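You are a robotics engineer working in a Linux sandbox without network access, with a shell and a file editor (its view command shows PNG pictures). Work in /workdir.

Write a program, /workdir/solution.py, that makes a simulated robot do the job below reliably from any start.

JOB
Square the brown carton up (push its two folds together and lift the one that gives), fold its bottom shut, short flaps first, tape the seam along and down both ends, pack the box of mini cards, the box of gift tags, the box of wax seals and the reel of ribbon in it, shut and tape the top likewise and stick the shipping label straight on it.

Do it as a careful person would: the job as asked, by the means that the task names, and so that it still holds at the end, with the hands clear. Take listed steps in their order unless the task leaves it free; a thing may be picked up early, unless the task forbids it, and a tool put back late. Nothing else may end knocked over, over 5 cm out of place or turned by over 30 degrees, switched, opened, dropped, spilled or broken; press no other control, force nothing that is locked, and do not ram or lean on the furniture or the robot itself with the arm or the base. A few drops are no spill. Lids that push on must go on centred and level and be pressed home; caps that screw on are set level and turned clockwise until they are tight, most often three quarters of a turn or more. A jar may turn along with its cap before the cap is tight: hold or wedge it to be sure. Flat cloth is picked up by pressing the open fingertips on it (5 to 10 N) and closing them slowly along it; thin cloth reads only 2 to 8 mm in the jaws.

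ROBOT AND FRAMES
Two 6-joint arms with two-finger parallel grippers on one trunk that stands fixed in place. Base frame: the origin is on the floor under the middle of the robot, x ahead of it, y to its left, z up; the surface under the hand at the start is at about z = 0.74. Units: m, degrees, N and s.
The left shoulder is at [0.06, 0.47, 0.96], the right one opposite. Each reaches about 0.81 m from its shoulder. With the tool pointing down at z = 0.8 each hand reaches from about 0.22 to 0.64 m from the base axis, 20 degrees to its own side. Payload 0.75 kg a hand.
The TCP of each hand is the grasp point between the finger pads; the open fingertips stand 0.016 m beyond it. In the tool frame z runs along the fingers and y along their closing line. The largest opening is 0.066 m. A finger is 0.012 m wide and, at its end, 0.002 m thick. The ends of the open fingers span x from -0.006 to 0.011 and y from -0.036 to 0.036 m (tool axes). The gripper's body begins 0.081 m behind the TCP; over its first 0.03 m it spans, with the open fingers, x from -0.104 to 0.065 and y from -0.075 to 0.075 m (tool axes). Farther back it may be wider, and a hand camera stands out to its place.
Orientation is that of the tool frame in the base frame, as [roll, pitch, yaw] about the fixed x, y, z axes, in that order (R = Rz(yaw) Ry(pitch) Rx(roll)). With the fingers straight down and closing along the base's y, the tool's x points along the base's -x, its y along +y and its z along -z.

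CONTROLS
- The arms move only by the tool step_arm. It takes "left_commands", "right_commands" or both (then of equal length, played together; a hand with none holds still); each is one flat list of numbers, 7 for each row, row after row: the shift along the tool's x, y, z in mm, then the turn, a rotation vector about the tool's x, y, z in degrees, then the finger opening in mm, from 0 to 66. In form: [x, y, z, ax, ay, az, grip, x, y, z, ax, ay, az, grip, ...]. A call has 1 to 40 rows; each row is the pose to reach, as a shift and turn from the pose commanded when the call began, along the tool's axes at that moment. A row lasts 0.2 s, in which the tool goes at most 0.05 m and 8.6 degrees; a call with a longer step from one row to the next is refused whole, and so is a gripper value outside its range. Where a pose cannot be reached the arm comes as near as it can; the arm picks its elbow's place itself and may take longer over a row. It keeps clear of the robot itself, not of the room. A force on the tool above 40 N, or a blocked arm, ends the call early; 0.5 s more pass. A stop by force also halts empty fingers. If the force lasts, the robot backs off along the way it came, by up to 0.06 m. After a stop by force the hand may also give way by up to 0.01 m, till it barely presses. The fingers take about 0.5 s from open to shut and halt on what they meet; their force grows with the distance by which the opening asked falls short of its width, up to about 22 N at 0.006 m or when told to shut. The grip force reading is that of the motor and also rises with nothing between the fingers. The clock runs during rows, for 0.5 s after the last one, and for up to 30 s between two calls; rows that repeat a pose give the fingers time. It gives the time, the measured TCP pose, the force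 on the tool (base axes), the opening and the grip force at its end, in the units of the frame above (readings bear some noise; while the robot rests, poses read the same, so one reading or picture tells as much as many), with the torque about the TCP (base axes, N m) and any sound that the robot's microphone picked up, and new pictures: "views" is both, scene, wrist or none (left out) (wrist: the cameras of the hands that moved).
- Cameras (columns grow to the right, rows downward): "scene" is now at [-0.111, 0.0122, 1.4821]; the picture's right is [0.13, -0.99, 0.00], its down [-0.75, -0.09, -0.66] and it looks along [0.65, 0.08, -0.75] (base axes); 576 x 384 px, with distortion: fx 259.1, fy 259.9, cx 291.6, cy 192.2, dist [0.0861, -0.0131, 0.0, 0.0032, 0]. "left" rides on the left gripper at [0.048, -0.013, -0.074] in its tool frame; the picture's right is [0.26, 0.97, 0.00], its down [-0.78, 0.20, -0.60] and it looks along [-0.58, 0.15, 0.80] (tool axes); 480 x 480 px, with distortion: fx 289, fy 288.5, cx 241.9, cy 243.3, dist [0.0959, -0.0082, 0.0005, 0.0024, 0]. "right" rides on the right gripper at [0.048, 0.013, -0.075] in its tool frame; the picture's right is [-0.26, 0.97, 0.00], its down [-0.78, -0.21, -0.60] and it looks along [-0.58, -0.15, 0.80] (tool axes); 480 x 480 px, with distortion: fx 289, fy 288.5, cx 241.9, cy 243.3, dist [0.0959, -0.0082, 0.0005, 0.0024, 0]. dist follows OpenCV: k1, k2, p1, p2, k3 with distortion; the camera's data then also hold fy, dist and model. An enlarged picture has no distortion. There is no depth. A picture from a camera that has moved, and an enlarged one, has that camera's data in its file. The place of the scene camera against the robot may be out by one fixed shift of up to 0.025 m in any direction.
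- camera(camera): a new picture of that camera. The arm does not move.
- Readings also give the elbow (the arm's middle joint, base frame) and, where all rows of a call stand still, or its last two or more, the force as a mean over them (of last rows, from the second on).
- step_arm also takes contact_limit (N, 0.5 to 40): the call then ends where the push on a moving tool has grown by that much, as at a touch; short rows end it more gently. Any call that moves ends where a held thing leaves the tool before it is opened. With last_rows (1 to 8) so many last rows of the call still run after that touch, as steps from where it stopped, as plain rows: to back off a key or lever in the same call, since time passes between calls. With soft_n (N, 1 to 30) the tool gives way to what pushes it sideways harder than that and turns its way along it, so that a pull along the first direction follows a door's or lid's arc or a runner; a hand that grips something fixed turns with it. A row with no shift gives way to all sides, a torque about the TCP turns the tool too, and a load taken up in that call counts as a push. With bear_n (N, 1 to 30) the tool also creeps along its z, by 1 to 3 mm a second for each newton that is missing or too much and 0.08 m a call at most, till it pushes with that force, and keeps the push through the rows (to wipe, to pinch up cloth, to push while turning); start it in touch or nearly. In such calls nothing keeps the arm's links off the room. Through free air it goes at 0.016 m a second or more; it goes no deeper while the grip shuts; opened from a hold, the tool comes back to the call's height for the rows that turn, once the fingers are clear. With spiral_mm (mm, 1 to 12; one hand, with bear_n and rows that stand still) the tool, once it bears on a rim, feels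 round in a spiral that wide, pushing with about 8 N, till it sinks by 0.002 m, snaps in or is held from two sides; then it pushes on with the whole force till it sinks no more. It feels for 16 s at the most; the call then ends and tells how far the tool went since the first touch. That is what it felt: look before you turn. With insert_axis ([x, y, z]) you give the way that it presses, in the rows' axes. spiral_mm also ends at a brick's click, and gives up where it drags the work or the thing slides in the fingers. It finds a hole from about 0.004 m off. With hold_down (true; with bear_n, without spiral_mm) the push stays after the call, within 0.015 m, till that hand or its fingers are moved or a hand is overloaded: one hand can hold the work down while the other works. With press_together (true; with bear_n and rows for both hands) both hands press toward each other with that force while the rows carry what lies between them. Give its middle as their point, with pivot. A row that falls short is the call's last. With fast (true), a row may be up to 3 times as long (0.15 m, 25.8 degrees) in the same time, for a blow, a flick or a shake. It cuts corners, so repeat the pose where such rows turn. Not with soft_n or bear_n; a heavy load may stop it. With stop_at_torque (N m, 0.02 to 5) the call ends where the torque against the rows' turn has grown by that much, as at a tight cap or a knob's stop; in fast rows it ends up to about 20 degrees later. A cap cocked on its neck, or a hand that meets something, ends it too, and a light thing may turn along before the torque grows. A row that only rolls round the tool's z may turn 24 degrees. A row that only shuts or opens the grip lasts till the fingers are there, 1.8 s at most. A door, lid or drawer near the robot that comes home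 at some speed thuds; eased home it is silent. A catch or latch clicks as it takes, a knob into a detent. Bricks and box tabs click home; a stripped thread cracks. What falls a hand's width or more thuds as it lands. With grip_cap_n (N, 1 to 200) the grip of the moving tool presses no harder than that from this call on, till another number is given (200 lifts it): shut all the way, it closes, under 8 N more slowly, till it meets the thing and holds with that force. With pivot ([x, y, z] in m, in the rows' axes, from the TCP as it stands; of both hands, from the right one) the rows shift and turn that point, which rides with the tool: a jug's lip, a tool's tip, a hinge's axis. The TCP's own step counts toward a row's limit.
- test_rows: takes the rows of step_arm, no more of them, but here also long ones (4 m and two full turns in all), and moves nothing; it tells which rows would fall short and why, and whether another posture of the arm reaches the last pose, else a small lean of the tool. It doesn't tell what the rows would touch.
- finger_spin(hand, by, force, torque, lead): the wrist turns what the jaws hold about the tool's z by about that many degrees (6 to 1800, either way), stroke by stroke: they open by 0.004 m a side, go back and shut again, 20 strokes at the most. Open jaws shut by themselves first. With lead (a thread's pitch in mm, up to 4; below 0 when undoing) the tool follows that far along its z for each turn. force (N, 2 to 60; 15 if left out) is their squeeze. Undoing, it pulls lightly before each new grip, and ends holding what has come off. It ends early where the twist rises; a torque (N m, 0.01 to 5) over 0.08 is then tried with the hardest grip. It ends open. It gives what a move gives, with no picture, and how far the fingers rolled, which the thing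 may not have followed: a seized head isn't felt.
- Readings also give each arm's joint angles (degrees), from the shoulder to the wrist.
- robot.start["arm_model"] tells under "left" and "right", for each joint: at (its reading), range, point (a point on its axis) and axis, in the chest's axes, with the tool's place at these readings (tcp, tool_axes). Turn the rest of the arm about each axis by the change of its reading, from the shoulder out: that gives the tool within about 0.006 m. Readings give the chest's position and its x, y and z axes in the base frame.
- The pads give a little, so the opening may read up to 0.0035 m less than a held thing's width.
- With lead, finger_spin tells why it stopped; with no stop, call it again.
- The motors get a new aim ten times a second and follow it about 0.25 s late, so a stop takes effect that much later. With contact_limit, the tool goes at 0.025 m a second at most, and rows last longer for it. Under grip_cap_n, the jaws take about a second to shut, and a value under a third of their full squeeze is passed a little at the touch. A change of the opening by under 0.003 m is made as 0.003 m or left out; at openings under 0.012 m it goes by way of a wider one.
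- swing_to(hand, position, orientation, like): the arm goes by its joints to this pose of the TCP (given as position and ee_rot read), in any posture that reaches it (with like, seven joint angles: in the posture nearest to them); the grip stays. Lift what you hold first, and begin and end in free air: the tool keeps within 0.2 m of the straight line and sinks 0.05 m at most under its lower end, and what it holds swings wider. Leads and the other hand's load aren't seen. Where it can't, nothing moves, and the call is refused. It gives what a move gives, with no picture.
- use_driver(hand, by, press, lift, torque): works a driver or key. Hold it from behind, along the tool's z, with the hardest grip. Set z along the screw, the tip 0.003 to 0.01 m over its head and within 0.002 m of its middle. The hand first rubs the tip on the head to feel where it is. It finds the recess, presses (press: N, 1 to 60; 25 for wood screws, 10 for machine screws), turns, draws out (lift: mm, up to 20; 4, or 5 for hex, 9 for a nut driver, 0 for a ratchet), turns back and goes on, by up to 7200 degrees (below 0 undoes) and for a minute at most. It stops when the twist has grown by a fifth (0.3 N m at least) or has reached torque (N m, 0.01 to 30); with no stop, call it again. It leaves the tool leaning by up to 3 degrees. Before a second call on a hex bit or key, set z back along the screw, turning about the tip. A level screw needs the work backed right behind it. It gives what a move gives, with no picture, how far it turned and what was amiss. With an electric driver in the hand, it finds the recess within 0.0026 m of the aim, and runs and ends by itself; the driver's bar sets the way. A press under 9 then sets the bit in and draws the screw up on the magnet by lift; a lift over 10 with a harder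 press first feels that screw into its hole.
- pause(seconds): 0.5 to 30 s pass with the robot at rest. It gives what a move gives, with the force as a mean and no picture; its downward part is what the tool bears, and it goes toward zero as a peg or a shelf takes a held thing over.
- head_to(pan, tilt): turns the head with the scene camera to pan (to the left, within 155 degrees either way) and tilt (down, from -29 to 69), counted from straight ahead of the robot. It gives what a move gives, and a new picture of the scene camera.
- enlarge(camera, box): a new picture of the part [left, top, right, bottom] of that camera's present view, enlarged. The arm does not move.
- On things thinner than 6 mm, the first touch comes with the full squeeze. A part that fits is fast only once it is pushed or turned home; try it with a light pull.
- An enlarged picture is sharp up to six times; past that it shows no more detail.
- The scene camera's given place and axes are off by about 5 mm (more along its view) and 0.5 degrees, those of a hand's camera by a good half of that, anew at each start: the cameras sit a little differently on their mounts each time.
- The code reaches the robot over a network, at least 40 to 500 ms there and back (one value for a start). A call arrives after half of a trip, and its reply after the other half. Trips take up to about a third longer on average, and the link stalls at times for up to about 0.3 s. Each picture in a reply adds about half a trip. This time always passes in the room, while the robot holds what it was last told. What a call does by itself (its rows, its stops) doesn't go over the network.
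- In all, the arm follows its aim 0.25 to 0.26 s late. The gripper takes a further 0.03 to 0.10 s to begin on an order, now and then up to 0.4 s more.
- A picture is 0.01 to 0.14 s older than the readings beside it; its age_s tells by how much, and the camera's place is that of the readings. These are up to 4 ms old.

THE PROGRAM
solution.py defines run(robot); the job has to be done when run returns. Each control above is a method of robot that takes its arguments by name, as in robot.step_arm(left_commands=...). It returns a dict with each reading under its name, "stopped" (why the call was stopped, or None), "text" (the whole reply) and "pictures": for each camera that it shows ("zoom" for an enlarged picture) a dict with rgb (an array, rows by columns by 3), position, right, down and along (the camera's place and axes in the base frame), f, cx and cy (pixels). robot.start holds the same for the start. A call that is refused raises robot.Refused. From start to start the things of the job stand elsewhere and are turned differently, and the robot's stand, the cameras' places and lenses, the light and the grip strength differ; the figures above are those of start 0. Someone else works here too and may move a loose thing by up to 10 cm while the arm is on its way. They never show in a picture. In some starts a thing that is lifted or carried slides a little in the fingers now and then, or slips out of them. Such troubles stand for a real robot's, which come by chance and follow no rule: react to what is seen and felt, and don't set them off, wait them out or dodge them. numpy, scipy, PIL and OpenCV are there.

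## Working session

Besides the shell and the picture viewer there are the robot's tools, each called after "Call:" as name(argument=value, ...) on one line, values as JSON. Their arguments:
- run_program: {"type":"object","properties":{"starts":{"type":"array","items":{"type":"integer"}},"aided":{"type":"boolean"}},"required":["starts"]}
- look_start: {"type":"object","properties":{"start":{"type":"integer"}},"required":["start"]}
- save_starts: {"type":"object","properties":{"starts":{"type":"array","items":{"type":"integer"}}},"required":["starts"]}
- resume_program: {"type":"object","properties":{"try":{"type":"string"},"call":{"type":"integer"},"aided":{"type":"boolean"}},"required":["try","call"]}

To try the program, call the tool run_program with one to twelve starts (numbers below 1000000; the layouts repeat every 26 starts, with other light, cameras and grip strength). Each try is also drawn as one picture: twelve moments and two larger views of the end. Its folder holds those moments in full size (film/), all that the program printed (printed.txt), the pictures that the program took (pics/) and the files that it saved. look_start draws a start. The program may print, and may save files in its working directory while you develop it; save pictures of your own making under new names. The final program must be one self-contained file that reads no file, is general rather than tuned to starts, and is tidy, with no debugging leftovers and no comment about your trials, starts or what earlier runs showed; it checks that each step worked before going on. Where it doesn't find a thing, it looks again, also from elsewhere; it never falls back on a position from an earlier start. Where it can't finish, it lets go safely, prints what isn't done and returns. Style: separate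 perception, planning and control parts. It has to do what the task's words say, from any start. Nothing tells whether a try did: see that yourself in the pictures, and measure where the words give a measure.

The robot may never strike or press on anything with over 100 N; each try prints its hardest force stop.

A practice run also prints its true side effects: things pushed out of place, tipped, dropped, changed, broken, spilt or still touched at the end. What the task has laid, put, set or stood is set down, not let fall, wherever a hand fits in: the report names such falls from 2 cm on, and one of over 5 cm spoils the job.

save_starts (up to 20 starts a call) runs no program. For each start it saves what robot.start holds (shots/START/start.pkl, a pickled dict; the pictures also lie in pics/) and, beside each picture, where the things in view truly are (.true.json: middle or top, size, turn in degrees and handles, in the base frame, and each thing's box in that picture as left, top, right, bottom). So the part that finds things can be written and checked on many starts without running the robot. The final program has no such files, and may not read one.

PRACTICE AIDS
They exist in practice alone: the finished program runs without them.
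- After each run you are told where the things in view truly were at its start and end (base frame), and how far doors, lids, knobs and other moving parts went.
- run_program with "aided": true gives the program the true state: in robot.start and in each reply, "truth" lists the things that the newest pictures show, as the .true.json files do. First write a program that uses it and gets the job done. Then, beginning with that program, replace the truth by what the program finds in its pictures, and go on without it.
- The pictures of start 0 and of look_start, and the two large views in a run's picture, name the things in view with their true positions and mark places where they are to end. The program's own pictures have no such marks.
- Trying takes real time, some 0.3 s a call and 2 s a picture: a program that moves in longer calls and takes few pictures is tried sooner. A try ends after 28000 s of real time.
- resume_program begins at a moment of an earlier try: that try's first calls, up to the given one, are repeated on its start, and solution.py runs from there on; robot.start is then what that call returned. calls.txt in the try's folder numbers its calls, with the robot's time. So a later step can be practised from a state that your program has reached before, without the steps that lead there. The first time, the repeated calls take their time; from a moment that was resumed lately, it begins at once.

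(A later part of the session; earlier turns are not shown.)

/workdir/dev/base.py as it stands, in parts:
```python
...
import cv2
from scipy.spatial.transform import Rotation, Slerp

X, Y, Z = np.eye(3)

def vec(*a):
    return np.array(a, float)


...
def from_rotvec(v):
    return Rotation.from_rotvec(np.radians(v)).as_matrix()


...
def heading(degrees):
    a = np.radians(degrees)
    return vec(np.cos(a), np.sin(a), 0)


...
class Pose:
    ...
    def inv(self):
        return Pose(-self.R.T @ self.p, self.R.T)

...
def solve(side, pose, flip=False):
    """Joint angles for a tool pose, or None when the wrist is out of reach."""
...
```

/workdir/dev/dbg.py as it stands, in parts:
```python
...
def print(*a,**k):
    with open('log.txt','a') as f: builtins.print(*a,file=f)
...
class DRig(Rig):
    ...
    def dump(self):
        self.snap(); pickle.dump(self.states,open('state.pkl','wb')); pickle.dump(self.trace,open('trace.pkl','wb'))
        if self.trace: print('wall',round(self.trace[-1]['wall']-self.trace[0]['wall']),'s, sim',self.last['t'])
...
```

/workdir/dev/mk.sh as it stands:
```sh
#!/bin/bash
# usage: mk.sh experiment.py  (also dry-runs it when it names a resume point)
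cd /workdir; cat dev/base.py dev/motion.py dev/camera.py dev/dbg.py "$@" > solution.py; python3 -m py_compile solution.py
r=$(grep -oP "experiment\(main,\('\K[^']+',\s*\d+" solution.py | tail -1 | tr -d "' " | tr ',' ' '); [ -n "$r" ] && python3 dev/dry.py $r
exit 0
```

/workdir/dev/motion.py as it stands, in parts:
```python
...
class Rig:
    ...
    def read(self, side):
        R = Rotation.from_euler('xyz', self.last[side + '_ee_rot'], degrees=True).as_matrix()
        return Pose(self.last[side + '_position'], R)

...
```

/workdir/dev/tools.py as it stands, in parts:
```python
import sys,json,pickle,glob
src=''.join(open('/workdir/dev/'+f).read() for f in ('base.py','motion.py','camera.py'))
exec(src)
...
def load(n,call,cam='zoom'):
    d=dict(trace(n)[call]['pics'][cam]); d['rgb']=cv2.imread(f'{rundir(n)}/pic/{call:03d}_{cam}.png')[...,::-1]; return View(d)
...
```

```bash
cd /workdir; cat > dev/camera.py <<'E'
def ramp(x, low, high):
    return np.clip((x - low) / (high - low), 0, 1)


class View:
    """A picture with its camera; light, warm and tint are its colours, counted from the table's white."""

    def __init__(self, picture, shift=np.zeros(3), white=None):
        self.rgb = np.asarray(picture['rgb'])
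        axes = np.column_stack([picture['right'], picture['down'], picture['along']])
        self.pose = Pose(picture['position'] + shift, Rotation.from_matrix(axes).as_matrix())
        self.K = np.array([[picture['f'], 0, picture['cx']], [0, picture.get('fy', picture['f']), picture['cy']], [0, 0, 1]])
        self.dist = np.array(picture.get('dist', np.zeros(5)), float)
        r, g, b = cv2.split(np.log(cv2.GaussianBlur(self.rgb.astype(np.float32), (0, 0), 0.7) + 3))
        self.colours = np.dstack([(r + g + b) / 3, r - b, g - (r + b) / 2])
        self.white = self.table_white() if white is None else white
        self.colours -= self.white
        self.light, self.warm, self.tint = cv2.split(self.colours)

    def table_white(self):
        grid = np.stack(np.meshgrid(np.linspace(0.28, 0.7, 40), np.linspace(-0.45, 0.45, 60), [TABLE]), -1)
        seen = self.sample(self.colours, self.project(grid.reshape(-1, 3)))
        seen = seen[np.isfinite(seen[:, 0])]
        return np.median(seen[seen[:, 0] >= np.percentile(seen[:, 0], 60)], 0) if len(seen) > 20 else np.float32([5.3, 0, 0])

    @staticmethod
    def sample(image, pixels):
        px = np.asarray(pixels, np.float32)
        where = (px[..., 1].ravel(), px[..., 0].ravel())
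        planes = [map_coordinates(p, where, order=1, cval=np.nan) for p in np.moveaxis(np.atleast_3d(image), 2, 0)]
        return np.stack(planes, -1).reshape(px.shape[:-1] + image.shape[2:])

    def project(self, points):
        P = self.pose.inv() @ np.asarray(points, float)
        depth = np.maximum(P[..., 2], 1e-4)
        x, y = P[..., 0] / depth, P[..., 1] / depth
        k1, k2, p1, p2, k3 = self.dist
        r2 = np.minimum(x * x + y * y, 4.0)
        gain = 1 + r2 * (k1 + r2 * (k2 + r2 * k3))
        u = x * gain + 2 * p1 * x * y + p2 * (r2 + 2 * x * x)
        v = y * gain + p1 * (r2 + 2 * y * y) + 2 * p2 * x * y
        return np.stack([self.K[0, 0] * u + self.K[0, 2], self.K[1, 1] * v + self.K[1, 2]], -1)

    def rays(self, pixels):
        px = np.asarray(pixels, float)
        xy = cv2.undistortPoints(px.reshape(-1, 1, 2), self.K, self.dist).reshape(-1, 2)
        d = np.column_stack([xy, np.ones(len(xy))]) @ self.pose.R.T
        return (d / np.linalg.norm(d, axis=1, keepdims=True)).reshape(px.shape[:-1] + (3,))

    def on_plane(self, pixels, point, normal=Z):
        d = self.rays(pixels)
        return self.pose.p + d * (((point - self.pose.p) @ normal) / (d @ normal))[..., None]

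    def at_height(self, pixels, z):
        return self.on_plane(pixels, z * Z)

    def scale(self, points):
        """Pixels to the metre at these points."""
        return self.K[0, 0] / np.maximum((np.asarray(points) - self.pose.p) @ self.pose.R[:, 2], 0.02)


def card_like(colours):
    """How much each colour looks like brown card or the tape on it, from 0 to 1."""
    light, warm, tint = np.moveaxis(np.nan_to_num(colours), -1, 0)
    return ramp(warm, 0.12, 0.40) * ramp(np.abs(tint - 0.03), 0.16, 0.10) * ramp(light, -2.0, -1.6)
E
cat > dev/shapes.py <<'E'
LONG, SHORT, DEEP, FLAP, CARD = 0.2, 0.14, 0.1, 0.07, 0.003
WALLS = ('front', 'right', 'back', 'left')


class Carton:
    """The carton: x runs along the long walls, y to the front wall, z to the top. Flap angles count inward."""

    def __init__(self, pose, corner=90.0, bottom=(0, 0, 0, 0), top=(0, 0, 0, 0)):
        self.pose, self.corner, self.bottom, self.top = pose, corner, np.array(bottom, float), np.array(top, float)

    def faces(self):
        """The outer faces of the four walls, bottom flaps and top flaps, each as a corner and two edges."""
        across = heading(-self.corner)
        faces = np.zeros((3, 4, 3, 3))
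        walls = ((X, -SHORT / 2 * across, LONG), (across, LONG / 2 * X, SHORT),
                 (-X, SHORT / 2 * across, LONG), (-across, -LONG / 2 * X, SHORT))
        for i, (along, middle, length) in enumerate(walls):
            out = np.cross(Z, along)
            hinge, width = (DEEP / 2, length) if length == LONG else (DEEP / 2 - CARD, length - 2 * CARD)
            faces[0, i] = middle + CARD * out - (length / 2 + 0.002) * along - hinge * Z, (length + 0.004) * along, 2 * hinge * Z
            for k, (end, fold) in enumerate(((-Z, self.bottom[i]), (Z, self.top[i]))):
                c, s = np.cos(np.radians(fold)), np.sin(np.radians(fold))
                root = middle + CARD * (c * out + max(s, 0) * end) + hinge * end
                faces[k + 1, i] = root - width / 2 * along, width * along, FLAP * (c * end - s * out)
        faces = faces.reshape(12, 3, 3) @ self.pose.R.T
        faces[:, 0] += self.pose.p
        return faces


def cast(faces, origin, rays):
    """For each ray the nearest face that it meets (-1 for none) and its distance."""
    corner, u, v = faces.transpose(1, 0, 2)
    normal = np.cross(u, v)
    duals = np.linalg.inv(np.stack([u, v, normal], -1))
    far = ((corner - origin) * normal).sum(1) / (rays @ normal.T + 1e-15)
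    a, b = (((origin - corner) * d).sum(1) + far * (rays @ d.T) for d in (duals[:, 0], duals[:, 1]))
    far = np.where((far > 0) & (a >= 0) & (a <= 1) & (b >= 0) & (b <= 1), far, np.inf)
    nearest = far.min(1)
    return np.where(np.isfinite(nearest), far.argmin(1), -1), nearest


def rim(faces, count=12):
    """Points round the edges of the faces, with the edges' directions and their faces' numbers."""
    t = (np.arange(count) + 0.7) / (count + 0.4)
    a, b = np.concatenate([t, t, 0 * t, 0 * t + 1]), np.concatenate([0 * t, 0 * t + 1, t, t])
    points = faces[:, None, 0] + a[:, None] * faces[:, None, 1] + b[:, None] * faces[:, None, 2]
    return points.reshape(-1, 3), np.repeat(faces[:, 1:], 2 * count, 1).reshape(-1, 3), np.repeat(np.arange(len(faces)), 4 * count)


def match_edges(view, faces, reach):
    """Looks across each visible edge of the card for the edge in the picture, up to reach (m) away."""
    points, ways, owner = rim(faces)
    px, scale = view.project(points), view.scale(points)
    tangent = view.project(points + 0.01 * ways) - px
    tangent /= np.linalg.norm(tangent, axis=1, keepdims=True) + 1e-9
    normal = tangent[:, ::-1] * [1, -1]
    distance = np.linalg.norm(points - view.pose.p, axis=1)
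    sides = [cast(faces, view.pose.p, view.rays(px + s * 0.003 * scale[:, None] * normal)) for s in (-1, 1)]
    (face_a, _), (face_b, _) = sides
    open_view = cast(faces, view.pose.p, (points - view.pose.p) / distance[:, None])[1] > distance - 0.004
    planes = np.cross(faces[:, 1], faces[:, 2])
    planes /= np.linalg.norm(planes, axis=1, keepdims=True)
    outline = (face_a < 0) != (face_b < 0)
    bend = (face_a >= 0) & (face_b >= 0) & ((np.abs((planes[face_a] * planes[face_b]).sum(1)) < 0.85)
                                            | (np.abs(sides[0][1] - sides[1][1]) > 0.03) & (face_a != face_b))
    inside = (px > 3).all(1) & (px < np.array(view.light.shape[::-1]) - 4).all(1)
    use = np.flatnonzero(open_view & inside & (outline | bend) & ((face_a == owner) | (face_b == owner)))
    normal = np.where((face_a < 0)[:, None], -normal, normal)[use]
    step = np.maximum(0.5, reach * scale[use] / 14)
    offsets = np.arange(-17, 18) * step[:, None]
    grid = px[use, None, None] + offsets[..., None, None] * normal[:, None, None] \
        + np.arange(-2, 3)[:, None] * (0.0012 * scale[use, None] * tangent[use])[:, None, None]
    strip = view.sample(view.colours, grid).mean(2)
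    card, light = card_like(strip), np.nan_to_num(strip[..., 0], nan=-3)
    before, after = (lambda a: (a[:, :-6] + a[:, 1:-5] + a[:, 2:-4]) / 3), (lambda a: (a[:, 4:-2] + a[:, 5:-1] + a[:, 6:]) / 3)
    outer = (before(card) - after(card)) * ramp(light[:, 6:], -1.1, -0.8)
    inner = np.tanh(np.abs(before(light) - after(light)) / 0.25) * np.minimum(before(card), after(card))
    score = np.where(outline[use, None], outer, inner) * (1 - 0.3 * np.linspace(-1, 1, 29) ** 2)
    near = np.abs(np.arange(29) - score.argmax(1)[:, None]) <= 3
    peak = near * np.maximum(score - 0.6 * score.max(1, keepdims=True), 0) + 1e-9 * near
    found = (peak * offsets[:, 3:-3]).sum(1) / peak.sum(1)
    weight = ramp(score.max(1), 0.12, 0.5) * np.where(outline[use], 1.0, 0.6)
    return use, normal, px[use] + found[:, None] * normal, weight, scale[use]


def fit_faces(views, build, start, spread, reaches=(0.02, 0.012, 0.007, 0.004)):
    """Varies the numbers of build until its faces lie on the card's edges. Returns them and the share of edge that fits."""
    start, spread = np.array(start, float), np.array(spread, float)
    x = start.copy()
    for reach in reaches:
        matches = [match_edges(view, build(x), reach) for view in views]

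        def misses(x):
            points = rim(build(x))[0]
            return np.concatenate([((view.project(points[use]) - px) * normal).sum(1) / scale
                                   for view, (use, normal, px, _, scale) in zip(views, matches)])

        weight = np.concatenate([m[3] for m in matches])
        slopes = np.column_stack([(misses(x + 0.01 * s) - misses(x - 0.01 * s)) / 0.02 for s in np.diag(spread)])
        miss, move = misses(x), np.zeros(len(x))
        for width in np.geomspace(reach, reach / 5, 6):
            w = weight / (1 + ((miss + slopes @ move) / width) ** 2) ** 2 / 0.004 ** 2
            move = np.linalg.solve(slopes.T @ (w[:, None] * slopes) + np.eye(len(x)), (start - x) / spread - slopes.T @ (w * miss))
        x = x + move * spread
    fits = (weight > 0.2) & (np.abs(misses(x)) < 0.0025)
    return x, fits.sum() / max(len(fits), 1)
E
sed -i 's/^from scipy.spatial.transform import Rotation, Slerp/from scipy.ndimage import map_coordinates\nfrom scipy.optimize import least_squares\nfrom scipy.spatial.transform import Rotation/; s/^X, Y, Z = np.eye(3)/X, Y, Z = np.eye(3)\nTABLE = 0.74/' dev/base.py
sed -i "s/('base.py','motion.py','camera.py')/('base.py','motion.py','camera.py','shapes.py')/" dev/tools.py
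sed -i 's#dev/camera.py dev/dbg.py#dev/camera.py dev/shapes.py dev/dbg.py#' dev/mk.sh
cat >> dev/tools.py <<'E'
def flat_truth(t,corner=2.0):
    ex=heading(t['yaw']); R=np.column_stack([ex,-Z,np.cross(ex,-Z)])
    return Carton(Pose(vec(*t['centre'][:2],0.7412)+R@(0.07*heading(-corner)-0.0015*Y),R),corner)
def draw(v,faces,im=None,col=(0,255,0),reach=0.004,k=1):
    im=np.ascontiguousarray(v.rgb).copy() if im is None else im
    if k!=1 and im.shape==v.rgb.shape: im=cv2.resize(im,None,fx=k,fy=k,interpolation=cv2.INTER_CUBIC)
    use,n,px,w,sc=match_edges(v,faces,reach); P=v.project(rim(faces)[0][use])
    for a,b,ww in zip(P,px,w):
        cv2.circle(im,tuple(np.round((a+.5)*k*4-2).astype(int)),5,col if ww>0.2 else (255,0,0),-1,cv2.LINE_AA,2)
    return im
def sheet(ims,cols,name='m',size=None):
    size=size or ims[0].shape[1::-1]; ims=[cv2.resize(i,size,interpolation=cv2.INTER_AREA) for i in ims]; ims+=[0*ims[0]]*(-len(ims)%cols)
    out(np.vstack([np.hstack(ims[i:i+cols]) for i in range(0,len(ims),cols)]),name)
E
cat > /tmp/c2.py <<'E'
exec(open('/workdir/dev/tools.py').read())
import time
rows,pn=pickle.load(open('/tmp/cal.pkl','rb')); ims=[]; res=[]
for d,n,s,T,q,pic,truth in pn:
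    st=int(d[-1]); tr={t['name']:t for t in truth}
    if 'brown carton' not in tr: continue
    pic=dict(pic,rgb=cv2.imread(f'{d}/pic/{n:03d}_{s}.png')[...,::-1]); v=View(pic); F=flat_truth(tr['brown carton']).faces()
    px=v.project(rim(F)[0]); seen=((px>0)&(px<480)).all(1).mean()
    if seen<0.6: continue
    def build(x):
        R=from_rotvec(x[3:]); G=F@R.T; G[:,0]+=T.p-R@T.p+x[:3]; return G
    t0=time.time(); x,ok=fit_faces([v],build,np.zeros(6),[0.01]*3+[3]*3,(0.03,0.025,0.02,0.012,0.007,0.004))
    print(st,n,s[0],q.round(),'seen %.2f ok %.2f'%(seen,ok),'true-read',(-1000*x[:3]).round(1),(-x[3:]).round(1),round(time.time()-t0,2))
    res.append((st,s,q,T,x,ok)); ims.append(draw(v,build(x)))
pickle.dump(res,open('/tmp/c2.pkl','wb')); sheet(ims[:12],6,size=(280,280))
E
python3 /tmp/c2.py
```

```text
1 9 l [ 56.  30.  76.   7.  44. -43.] seen 0.94 ok 0.58 true-read [ 2.7  9.5 -4.3] [-3.3  2.9  3.4] 0.05
1 24 l [ 15.  -5. 119.  13.  51. -69.] seen 1.00 ok 0.06 true-read [-0.  -0.1  0.3] [-0.3  0.  -0. ] 0.05
2 7 l [ 58.  26.  93.  13.  49. -13.] seen 0.89 ok 0.74 true-read [ 3.   9.4 -7. ] [ 2.8 -0.8 -1.8] 0.05
2 17 l [ 27.   2. 100.   2.  70. -16.] seen 0.64 ok 0.56 true-read [ 0.4  6.5 -4.8] [4.2 0.3 0.3] 0.04
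2 29 l [ 33. -16. 133.   7.  40.   4.] seen 0.67 ok 0.65 true-read [-1.2  5.3 -6.3] [ 4.   0.2 -0.7] 0.04
2 29 r [66. 42. 49. -4. 80. 52.] seen 0.79 ok 0.76 true-read [-3.2 -0.8  2.2] [ 0.4 -0.1 -0.9] 0.05
3 2 r [ 33. -12. 132.  24.  46. -34.] seen 0.98 ok 0.73 true-read [1.6 2.  5.2] [ 2.5  2.3 -3.1] 0.05
3 9 l [ 73.  25. 101. -53.  38.  69.] seen 0.85 ok 0.58 true-read [-5.8  3.2 -0.5] [ 0.2  0.3 -2.3] 0.05
3 14 l [ 52.  36.  85.  45.  29. -86.] seen 0.62 ok 1.00 true-read [ 1.6  1.2 -3.2] [ 0.4 -2.  -1.2] 0.04
3 14 r [ 31.   2. 118.   6.  51.   3.] seen 0.75 ok 0.80 true-read [ 0.7  3.5 -2.8] [ 1.5  0.4 -3.6] 0.05
3 17 r [57. 30. 60. -2. 87. 23.] seen 0.77 ok 0.81 true-read [-4.7  3.2  0.6] [ 1.6  1.8 -2.8] 0.04
4 7 l [57. 40. 74. 12. 50.  5.] seen 0.81 ok 0.68 true-read [ 0.5  4.2 -2.8] [ 0.1 -0.5 -0.5] 0.04
4 9 l [50. 41. 39. -0. 97. -5.] seen 0.78 ok 0.72 true-read [-0.1  6.5  2.8] [ 0.4 -0.6  1.4] 0.04
4 17 l [   2.  -15.  132.   52.   50. -128.] seen 1.00 ok 0.80 true-read [-6.3  5.2 -7.7] [-0.1  1.   0. ] 0.06
4 24 l [ 18.   3. 114.  14.  52. -71.] seen 0.98 ok 0.65 true-read [-4.7  6.4 -5.8] [ 0.3 -0.   0.7] 0.06<string>:378: RuntimeWarning: invalid value encountered in subtract
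```

View /workdir/out/m.png

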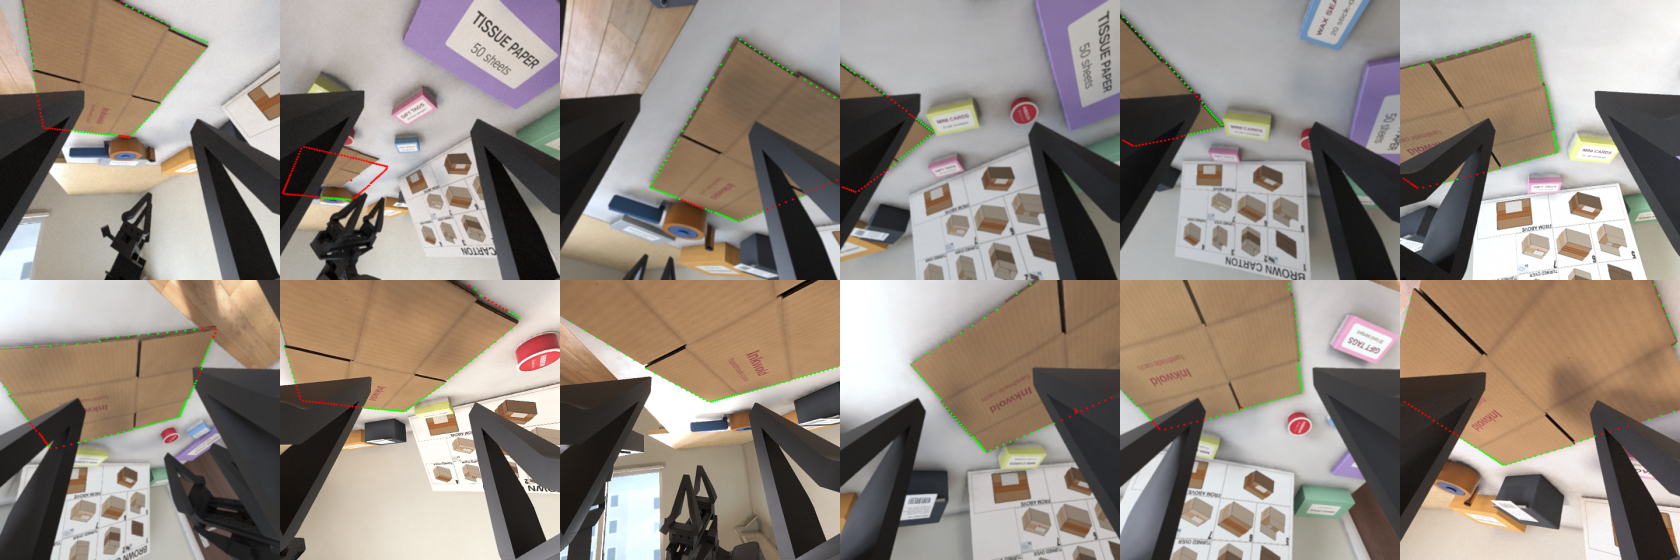

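```bash
cd /workdir && ls dev exp && wc -l dev/*.py && cat dev/base.py dev/motion.py
```

```text
dev:
base.py
camera.py
dbg.py
dry.py
geo.py
lg.sh
mk.sh
mm.py
montage.py
motion.py
shapes.py
tools.py

exp:
e1.py
e10.py
e11.py
e12.py
e13.py
e14.py
e15.py
e16.py
e17.py
e18.py
e19.py
e2.py
e20.py
e21.py
e22.py
e23.py
e24.py
e25.py
e26.py
e27.py
e28.py
e29.py
e3.py
e30.py
e4.py
e5.py
e6.py
e7.py
e8.py
e9.py
  116 dev/base.py
   65 dev/camera.py
  119 dev/dbg.py
   54 dev/dry.py
   72 dev/geo.py
   24 dev/mm.py
   15 dev/montage.py
  132 dev/motion.py
  106 dev/shapes.py
   37 dev/tools.py
  740 total
import numpy as np
import cv2
from scipy.ndimage import map_coordinates
from scipy.optimize import least_squares
from scipy.spatial.transform import Rotation

X, Y, Z = np.eye(3)
TABLE = 0.74


def vec(*a):
    return np.array(a, float)


def unit(v):
    v = np.asarray(v, float)
    return v / np.linalg.norm(v)


def rot(axis, degrees):
    return Rotation.from_rotvec(unit(axis) * np.radians(degrees)).as_matrix()


def rotvec(R):
    return np.degrees(Rotation.from_matrix(R).as_rotvec())


def from_rotvec(v):
    return Rotation.from_rotvec(np.radians(v)).as_matrix()


def wrap(a, period=360.0):
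    return (a + period / 2) % period - period / 2


def heading(degrees):
    a = np.radians(degrees)
    return vec(np.cos(a), np.sin(a), 0)


def bearing(v):
    return np.degrees(np.arctan2(v[1], v[0]))


def tool_axes(z, x=None, y=None):
    """Tool orientation with the fingers along z and x (or y) as near as can be to the given way."""
    z = unit(z)
    if x is not None:
        y = unit(np.cross(z, x))
    else:
        y = unit(y - z * (np.asarray(y) @ z))
    return np.column_stack([np.cross(y, z), y, z])


class Pose:
    def __init__(self, p, R=None):
        self.p = np.array(p, float)
        self.R = np.eye(3) if R is None else np.array(R, float)

    def __matmul__(self, other):
        if isinstance(other, Pose):
            return Pose(self.p + self.R @ other.p, self.R @ other.R)
        return self.p + np.asarray(other, float) @ self.R.T

    def inv(self):
        return Pose(-self.R.T @ self.p, self.R.T)

    def shifted(self, d):
        return Pose(self.p + d, self.R)

    def turned(self, axis, degrees, about=None):
        R = rot(axis, degrees)
        about = self.p if about is None else about
        return Pose(about + R @ (self.p - about), R @ self.R)

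    def toward(self, other, s):
        return Pose(self.p + s * (other.p - self.p), self.R @ from_rotvec(s * rotvec(self.R.T @ other.R)))

    def __repr__(self):
        return 'P(%s z%s x%s)' % (np.round(self.p, 4), np.round(self.R[:, 2], 3), np.round(self.R[:, 0], 3))


SHOULDER = {'left': vec(0.06, 0.47, 0.9601), 'right': vec(0.06, -0.47, 0.9601)}
SIGN = {'left': -1.0, 'right': 1.0}
UPPER, UPPER_BEND, FORE, HAND = 0.3059, 11.3, 0.30, 0.1997
LIMITS = np.array([[-175, 175], [-104, 70], [2, 178], [-175, 175], [-105, 126], [-175, 175]], float)


def chain(side, q):
    """Frames along the arm for joint angles q (the six that move): elbow, wrist and tool."""
    s = SIGN[side]
    R1 = rot(Z, s * q[0])
    elbow = SHOULDER[side] + R1 @ rot(Y, q[1] + UPPER_BEND) @ (UPPER * Z)
    R3 = R1 @ rot(Y, q[1] + q[2])
    wrist = elbow + R3 @ (FORE * Z)
    R6 = R3 @ rot(Z, s * q[3]) @ rot(Y, q[4]) @ rot(Z, s * q[5])
    return elbow, wrist, Pose(wrist + HAND * R6[:, 2], R6)


def solve(side, pose, flip=False):
    """Joint angles for a tool pose, or None when the wrist is out of reach."""
    s = SIGN[side]
    w = pose.p - HAND * pose.R[:, 2] - SHOULDER[side]
    r, d = np.hypot(w[0], w[1]), np.linalg.norm(w)
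    if not abs(UPPER - FORE) < d < UPPER + FORE:
        return None
    lean = np.degrees(np.arctan2(r, w[2]) - np.arccos((UPPER ** 2 + d * d - FORE ** 2) / (2 * UPPER * d)))
    bend = 180 - np.degrees(np.arccos((UPPER ** 2 + FORE ** 2 - d * d) / (2 * UPPER * FORE)))
    q0, q1, q2 = s * bearing(w), lean - UPPER_BEND, bend + UPPER_BEND
    M = (rot(Z, s * q0) @ rot(Y, q1 + q2)).T @ pose.R
    q4 = np.degrees(np.arccos(np.clip(M[2, 2], -1, 1)))
    q3, q5 = np.degrees(np.arctan2(M[1, 2], M[0, 2])), np.degrees(np.arctan2(M[2, 1], -M[2, 0]))
    if flip:
        q3, q4, q5 = wrap(q3 + 180), -q4, wrap(q5 + 180)
    return vec(q0, q1, q2, s * q3, q4, s * q5)
STRETCH = 0.598
class Arm:
    """Turns the pose that is wanted of one arm into the pose to command, allowing for its sag and friction."""

    def __init__(self, side, pose):
        self.side = side
        self.reset(pose)
        self.trim = Pose(np.zeros(3))

    def reset(self, pose):
        self.goal = self.sent = pose
        self.joints, self.drag = None, np.zeros(2)

    def aim(self, goal):
        pose = Pose(goal.p + self.trim.p, self.trim.R @ goal.R)
        w = pose.p - HAND * pose.R[:, 2] - SHOULDER[self.side]
        pose = pose.shifted(w * min(0.0, STRETCH / np.linalg.norm(w) - 1))
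        q = solve(self.side, pose)
        if self.joints is not None:
            self.drag = np.clip(self.drag + (q - self.joints)[1:3] / 0.2, -1, 1)
        self.joints = q
        elbow, wrist, _ = chain(self.side, q)
        out = heading(SIGN[self.side] * q[0])
        load = (5.3 * (elbow - SHOULDER[self.side]) + 7.3 * (0.38 * elbow + 0.62 * wrist - SHOULDER[self.side])
                + 7.4 * (wrist + 0.11 * pose.R[:, 2] - SHOULDER[self.side])) @ out
        lead = vec(0.55 + 0.07 * abs(load), 0.45) * self.drag - vec(0.085 * load, 0.05)
        return chain(self.side, q + vec(0, *lead, 0, 0, 0))[2]


class Rig:
    """The robot, with the wanted pose of each hand kept in the base frame."""

    def __init__(self, robot):
        self.robot = robot
        self.last = robot.start
        self.arm = {s: Arm(s, self.read(s)) for s in SHOULDER}
        self.grip = {s: 1000 * self.last[s + '_grip_width'] for s in SHOULDER}

    @property
    def cmd(self):
        return {s: a.goal for s, a in self.arm.items()}

    def read(self, side):
        R = Rotation.from_euler('xyz', self.last[side + '_ee_rot'], degrees=True).as_matrix()
        return Pose(self.last[side + '_position'], R)

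    def joints(self, side):
        return np.delete(np.array(self.last[side + '_joint angles'], float), 2)

    def force(self, side):
        return np.array(self.last[side + '_force'], float)

    def width(self, side):
        return self.last[side + '_grip_width']

    def call(self, name, **args):
        reply = getattr(self.robot, name)(**args)
        if 'left_position' in reply:
            self.last = reply
        return reply

    def swing(self, side, pose, like=None):
        arm = self.arm[side]
        arm.trim, arm.joints = Pose(np.zeros(3)), self.joints(side)
        sent = arm.aim(pose)
        like = solve(side, sent) if like is None else like
        reply = self.call('swing_to', hand=side, position=[float(v) for v in sent.p],
                          orientation=[float(v) for v in Rotation.from_matrix(sent.R).as_euler('xyz', degrees=True)],
                          like=[float(v) for v in np.insert(like, 2, 0.0)])
        arm.goal, arm.sent = pose, sent
        return reply

    def play(self, tracks, **options):
        """Sends rows: tracks maps a side to a list of (pose, opening), one for each row."""
        rows, sent = [], {s: self.arm[s].sent for s in tracks}
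        for step in zip(*tracks.values()):
            aims = {s: self.arm[s].aim(pose) for s, (pose, _) in zip(tracks, step)}
            parts = int(max(max(np.linalg.norm(aims[s].p - sent[s].p) / 0.047,
                                np.linalg.norm(rotvec(aims[s].R @ sent[s].R.T)) / 8.2) for s in aims)) + 1
            rows += [{s: (sent[s].toward(aims[s], k / parts), *row) for s, row in zip(tracks, step)}
                     for k in range(1, parts + 1)]
            sent = aims
        for i in range(0, len(rows), 40):
            args = {}
            for s in tracks:
                back, flat = self.arm[s].sent.inv(), []
                for pose, _, grip in (row[s] for row in rows[i:i + 40]):
                    d = back @ pose
                    flat += [*(1000 * d.p), *rotvec(d.R), np.clip(grip, 0, 66)]
                args[s + '_commands'] = [round(float(v), 3) for v in flat]
            reply = self.call('step_arm', **args, **options)
            for s, row in rows[i:i + 40][-1].items():
                self.arm[s].sent, self.arm[s].goal, self.grip[s] = row
            if 'out of reach' in reply['text']:
                raise RuntimeError('out of reach')
            if reply['stopped']:
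                for s in tracks:
                    self.arm[s].reset(self.read(s))
                    self.arm[s].trim = Pose(np.zeros(3))
                break
        return reply

    def go(self, left=None, right=None, speed=0.15, spin=35.0, grip=None, rest=0, **options):
        """Moves one or both hands through way points, which are reached together."""
        ways = {s: (w if isinstance(w, list) else [w]) for s, w in (('left', left), ('right', right)) if w is not None}
        grips = {s: (grip.get(s) if isinstance(grip, dict) else grip) for s in ways}
        grips = {s: self.grip[s] if g is None else g for s, g in grips.items()}
        legs = max(len(w) for w in ways.values())
        ways = {s: [self.arm[s].goal] + w + [w[-1]] * (legs - len(w)) for s, w in ways.items()}
        cost = [max(max(np.linalg.norm(w[i + 1].p - w[i].p) / (0.2 * speed),
                        np.linalg.norm(rotvec(w[i].R.T @ w[i + 1].R)) / (0.2 * spin), 1e-3) for w in ways.values())
                for i in range(legs)]
        if min(cost) > 0.999 or legs == 1:
            stops = np.concatenate([i + np.arange(1, np.ceil(c) + 1) / np.ceil(c) for i, c in enumerate(cost)])
        else:
            total = np.concatenate([[0], np.cumsum(cost)])
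            stops = np.interp(np.linspace(0, total[-1], int(np.ceil(total[-1])) + 1)[1:], total, np.arange(legs + 1))
        stops = list(stops) + [legs] * rest
        tracks = {}
        for s, w in ways.items():
            at = [min(int(t), legs - 1) for t in stops]
            tracks[s] = [(w[i].toward(w[i + 1], t - i), grips[s]) for i, t in zip(at, stops)]
        return self.play(tracks, **options)

    def settle(self, *sides):
        """In free air: takes what the hands still lack of their goals into the trim, and makes it up."""
        for s in sides:
            arm, now = self.arm[s], self.read(s)
            arm.trim = Pose(arm.trim.p + arm.goal.p - now.p, arm.goal.R @ now.R.T @ arm.trim.R)
        return self.play({s: [(self.arm[s].goal, self.grip[s])] for s in sides})

    def jaws(self, side, opening, **options):
        return self.play({side: [(self.arm[side].goal, opening)] * 2}, **options)
```

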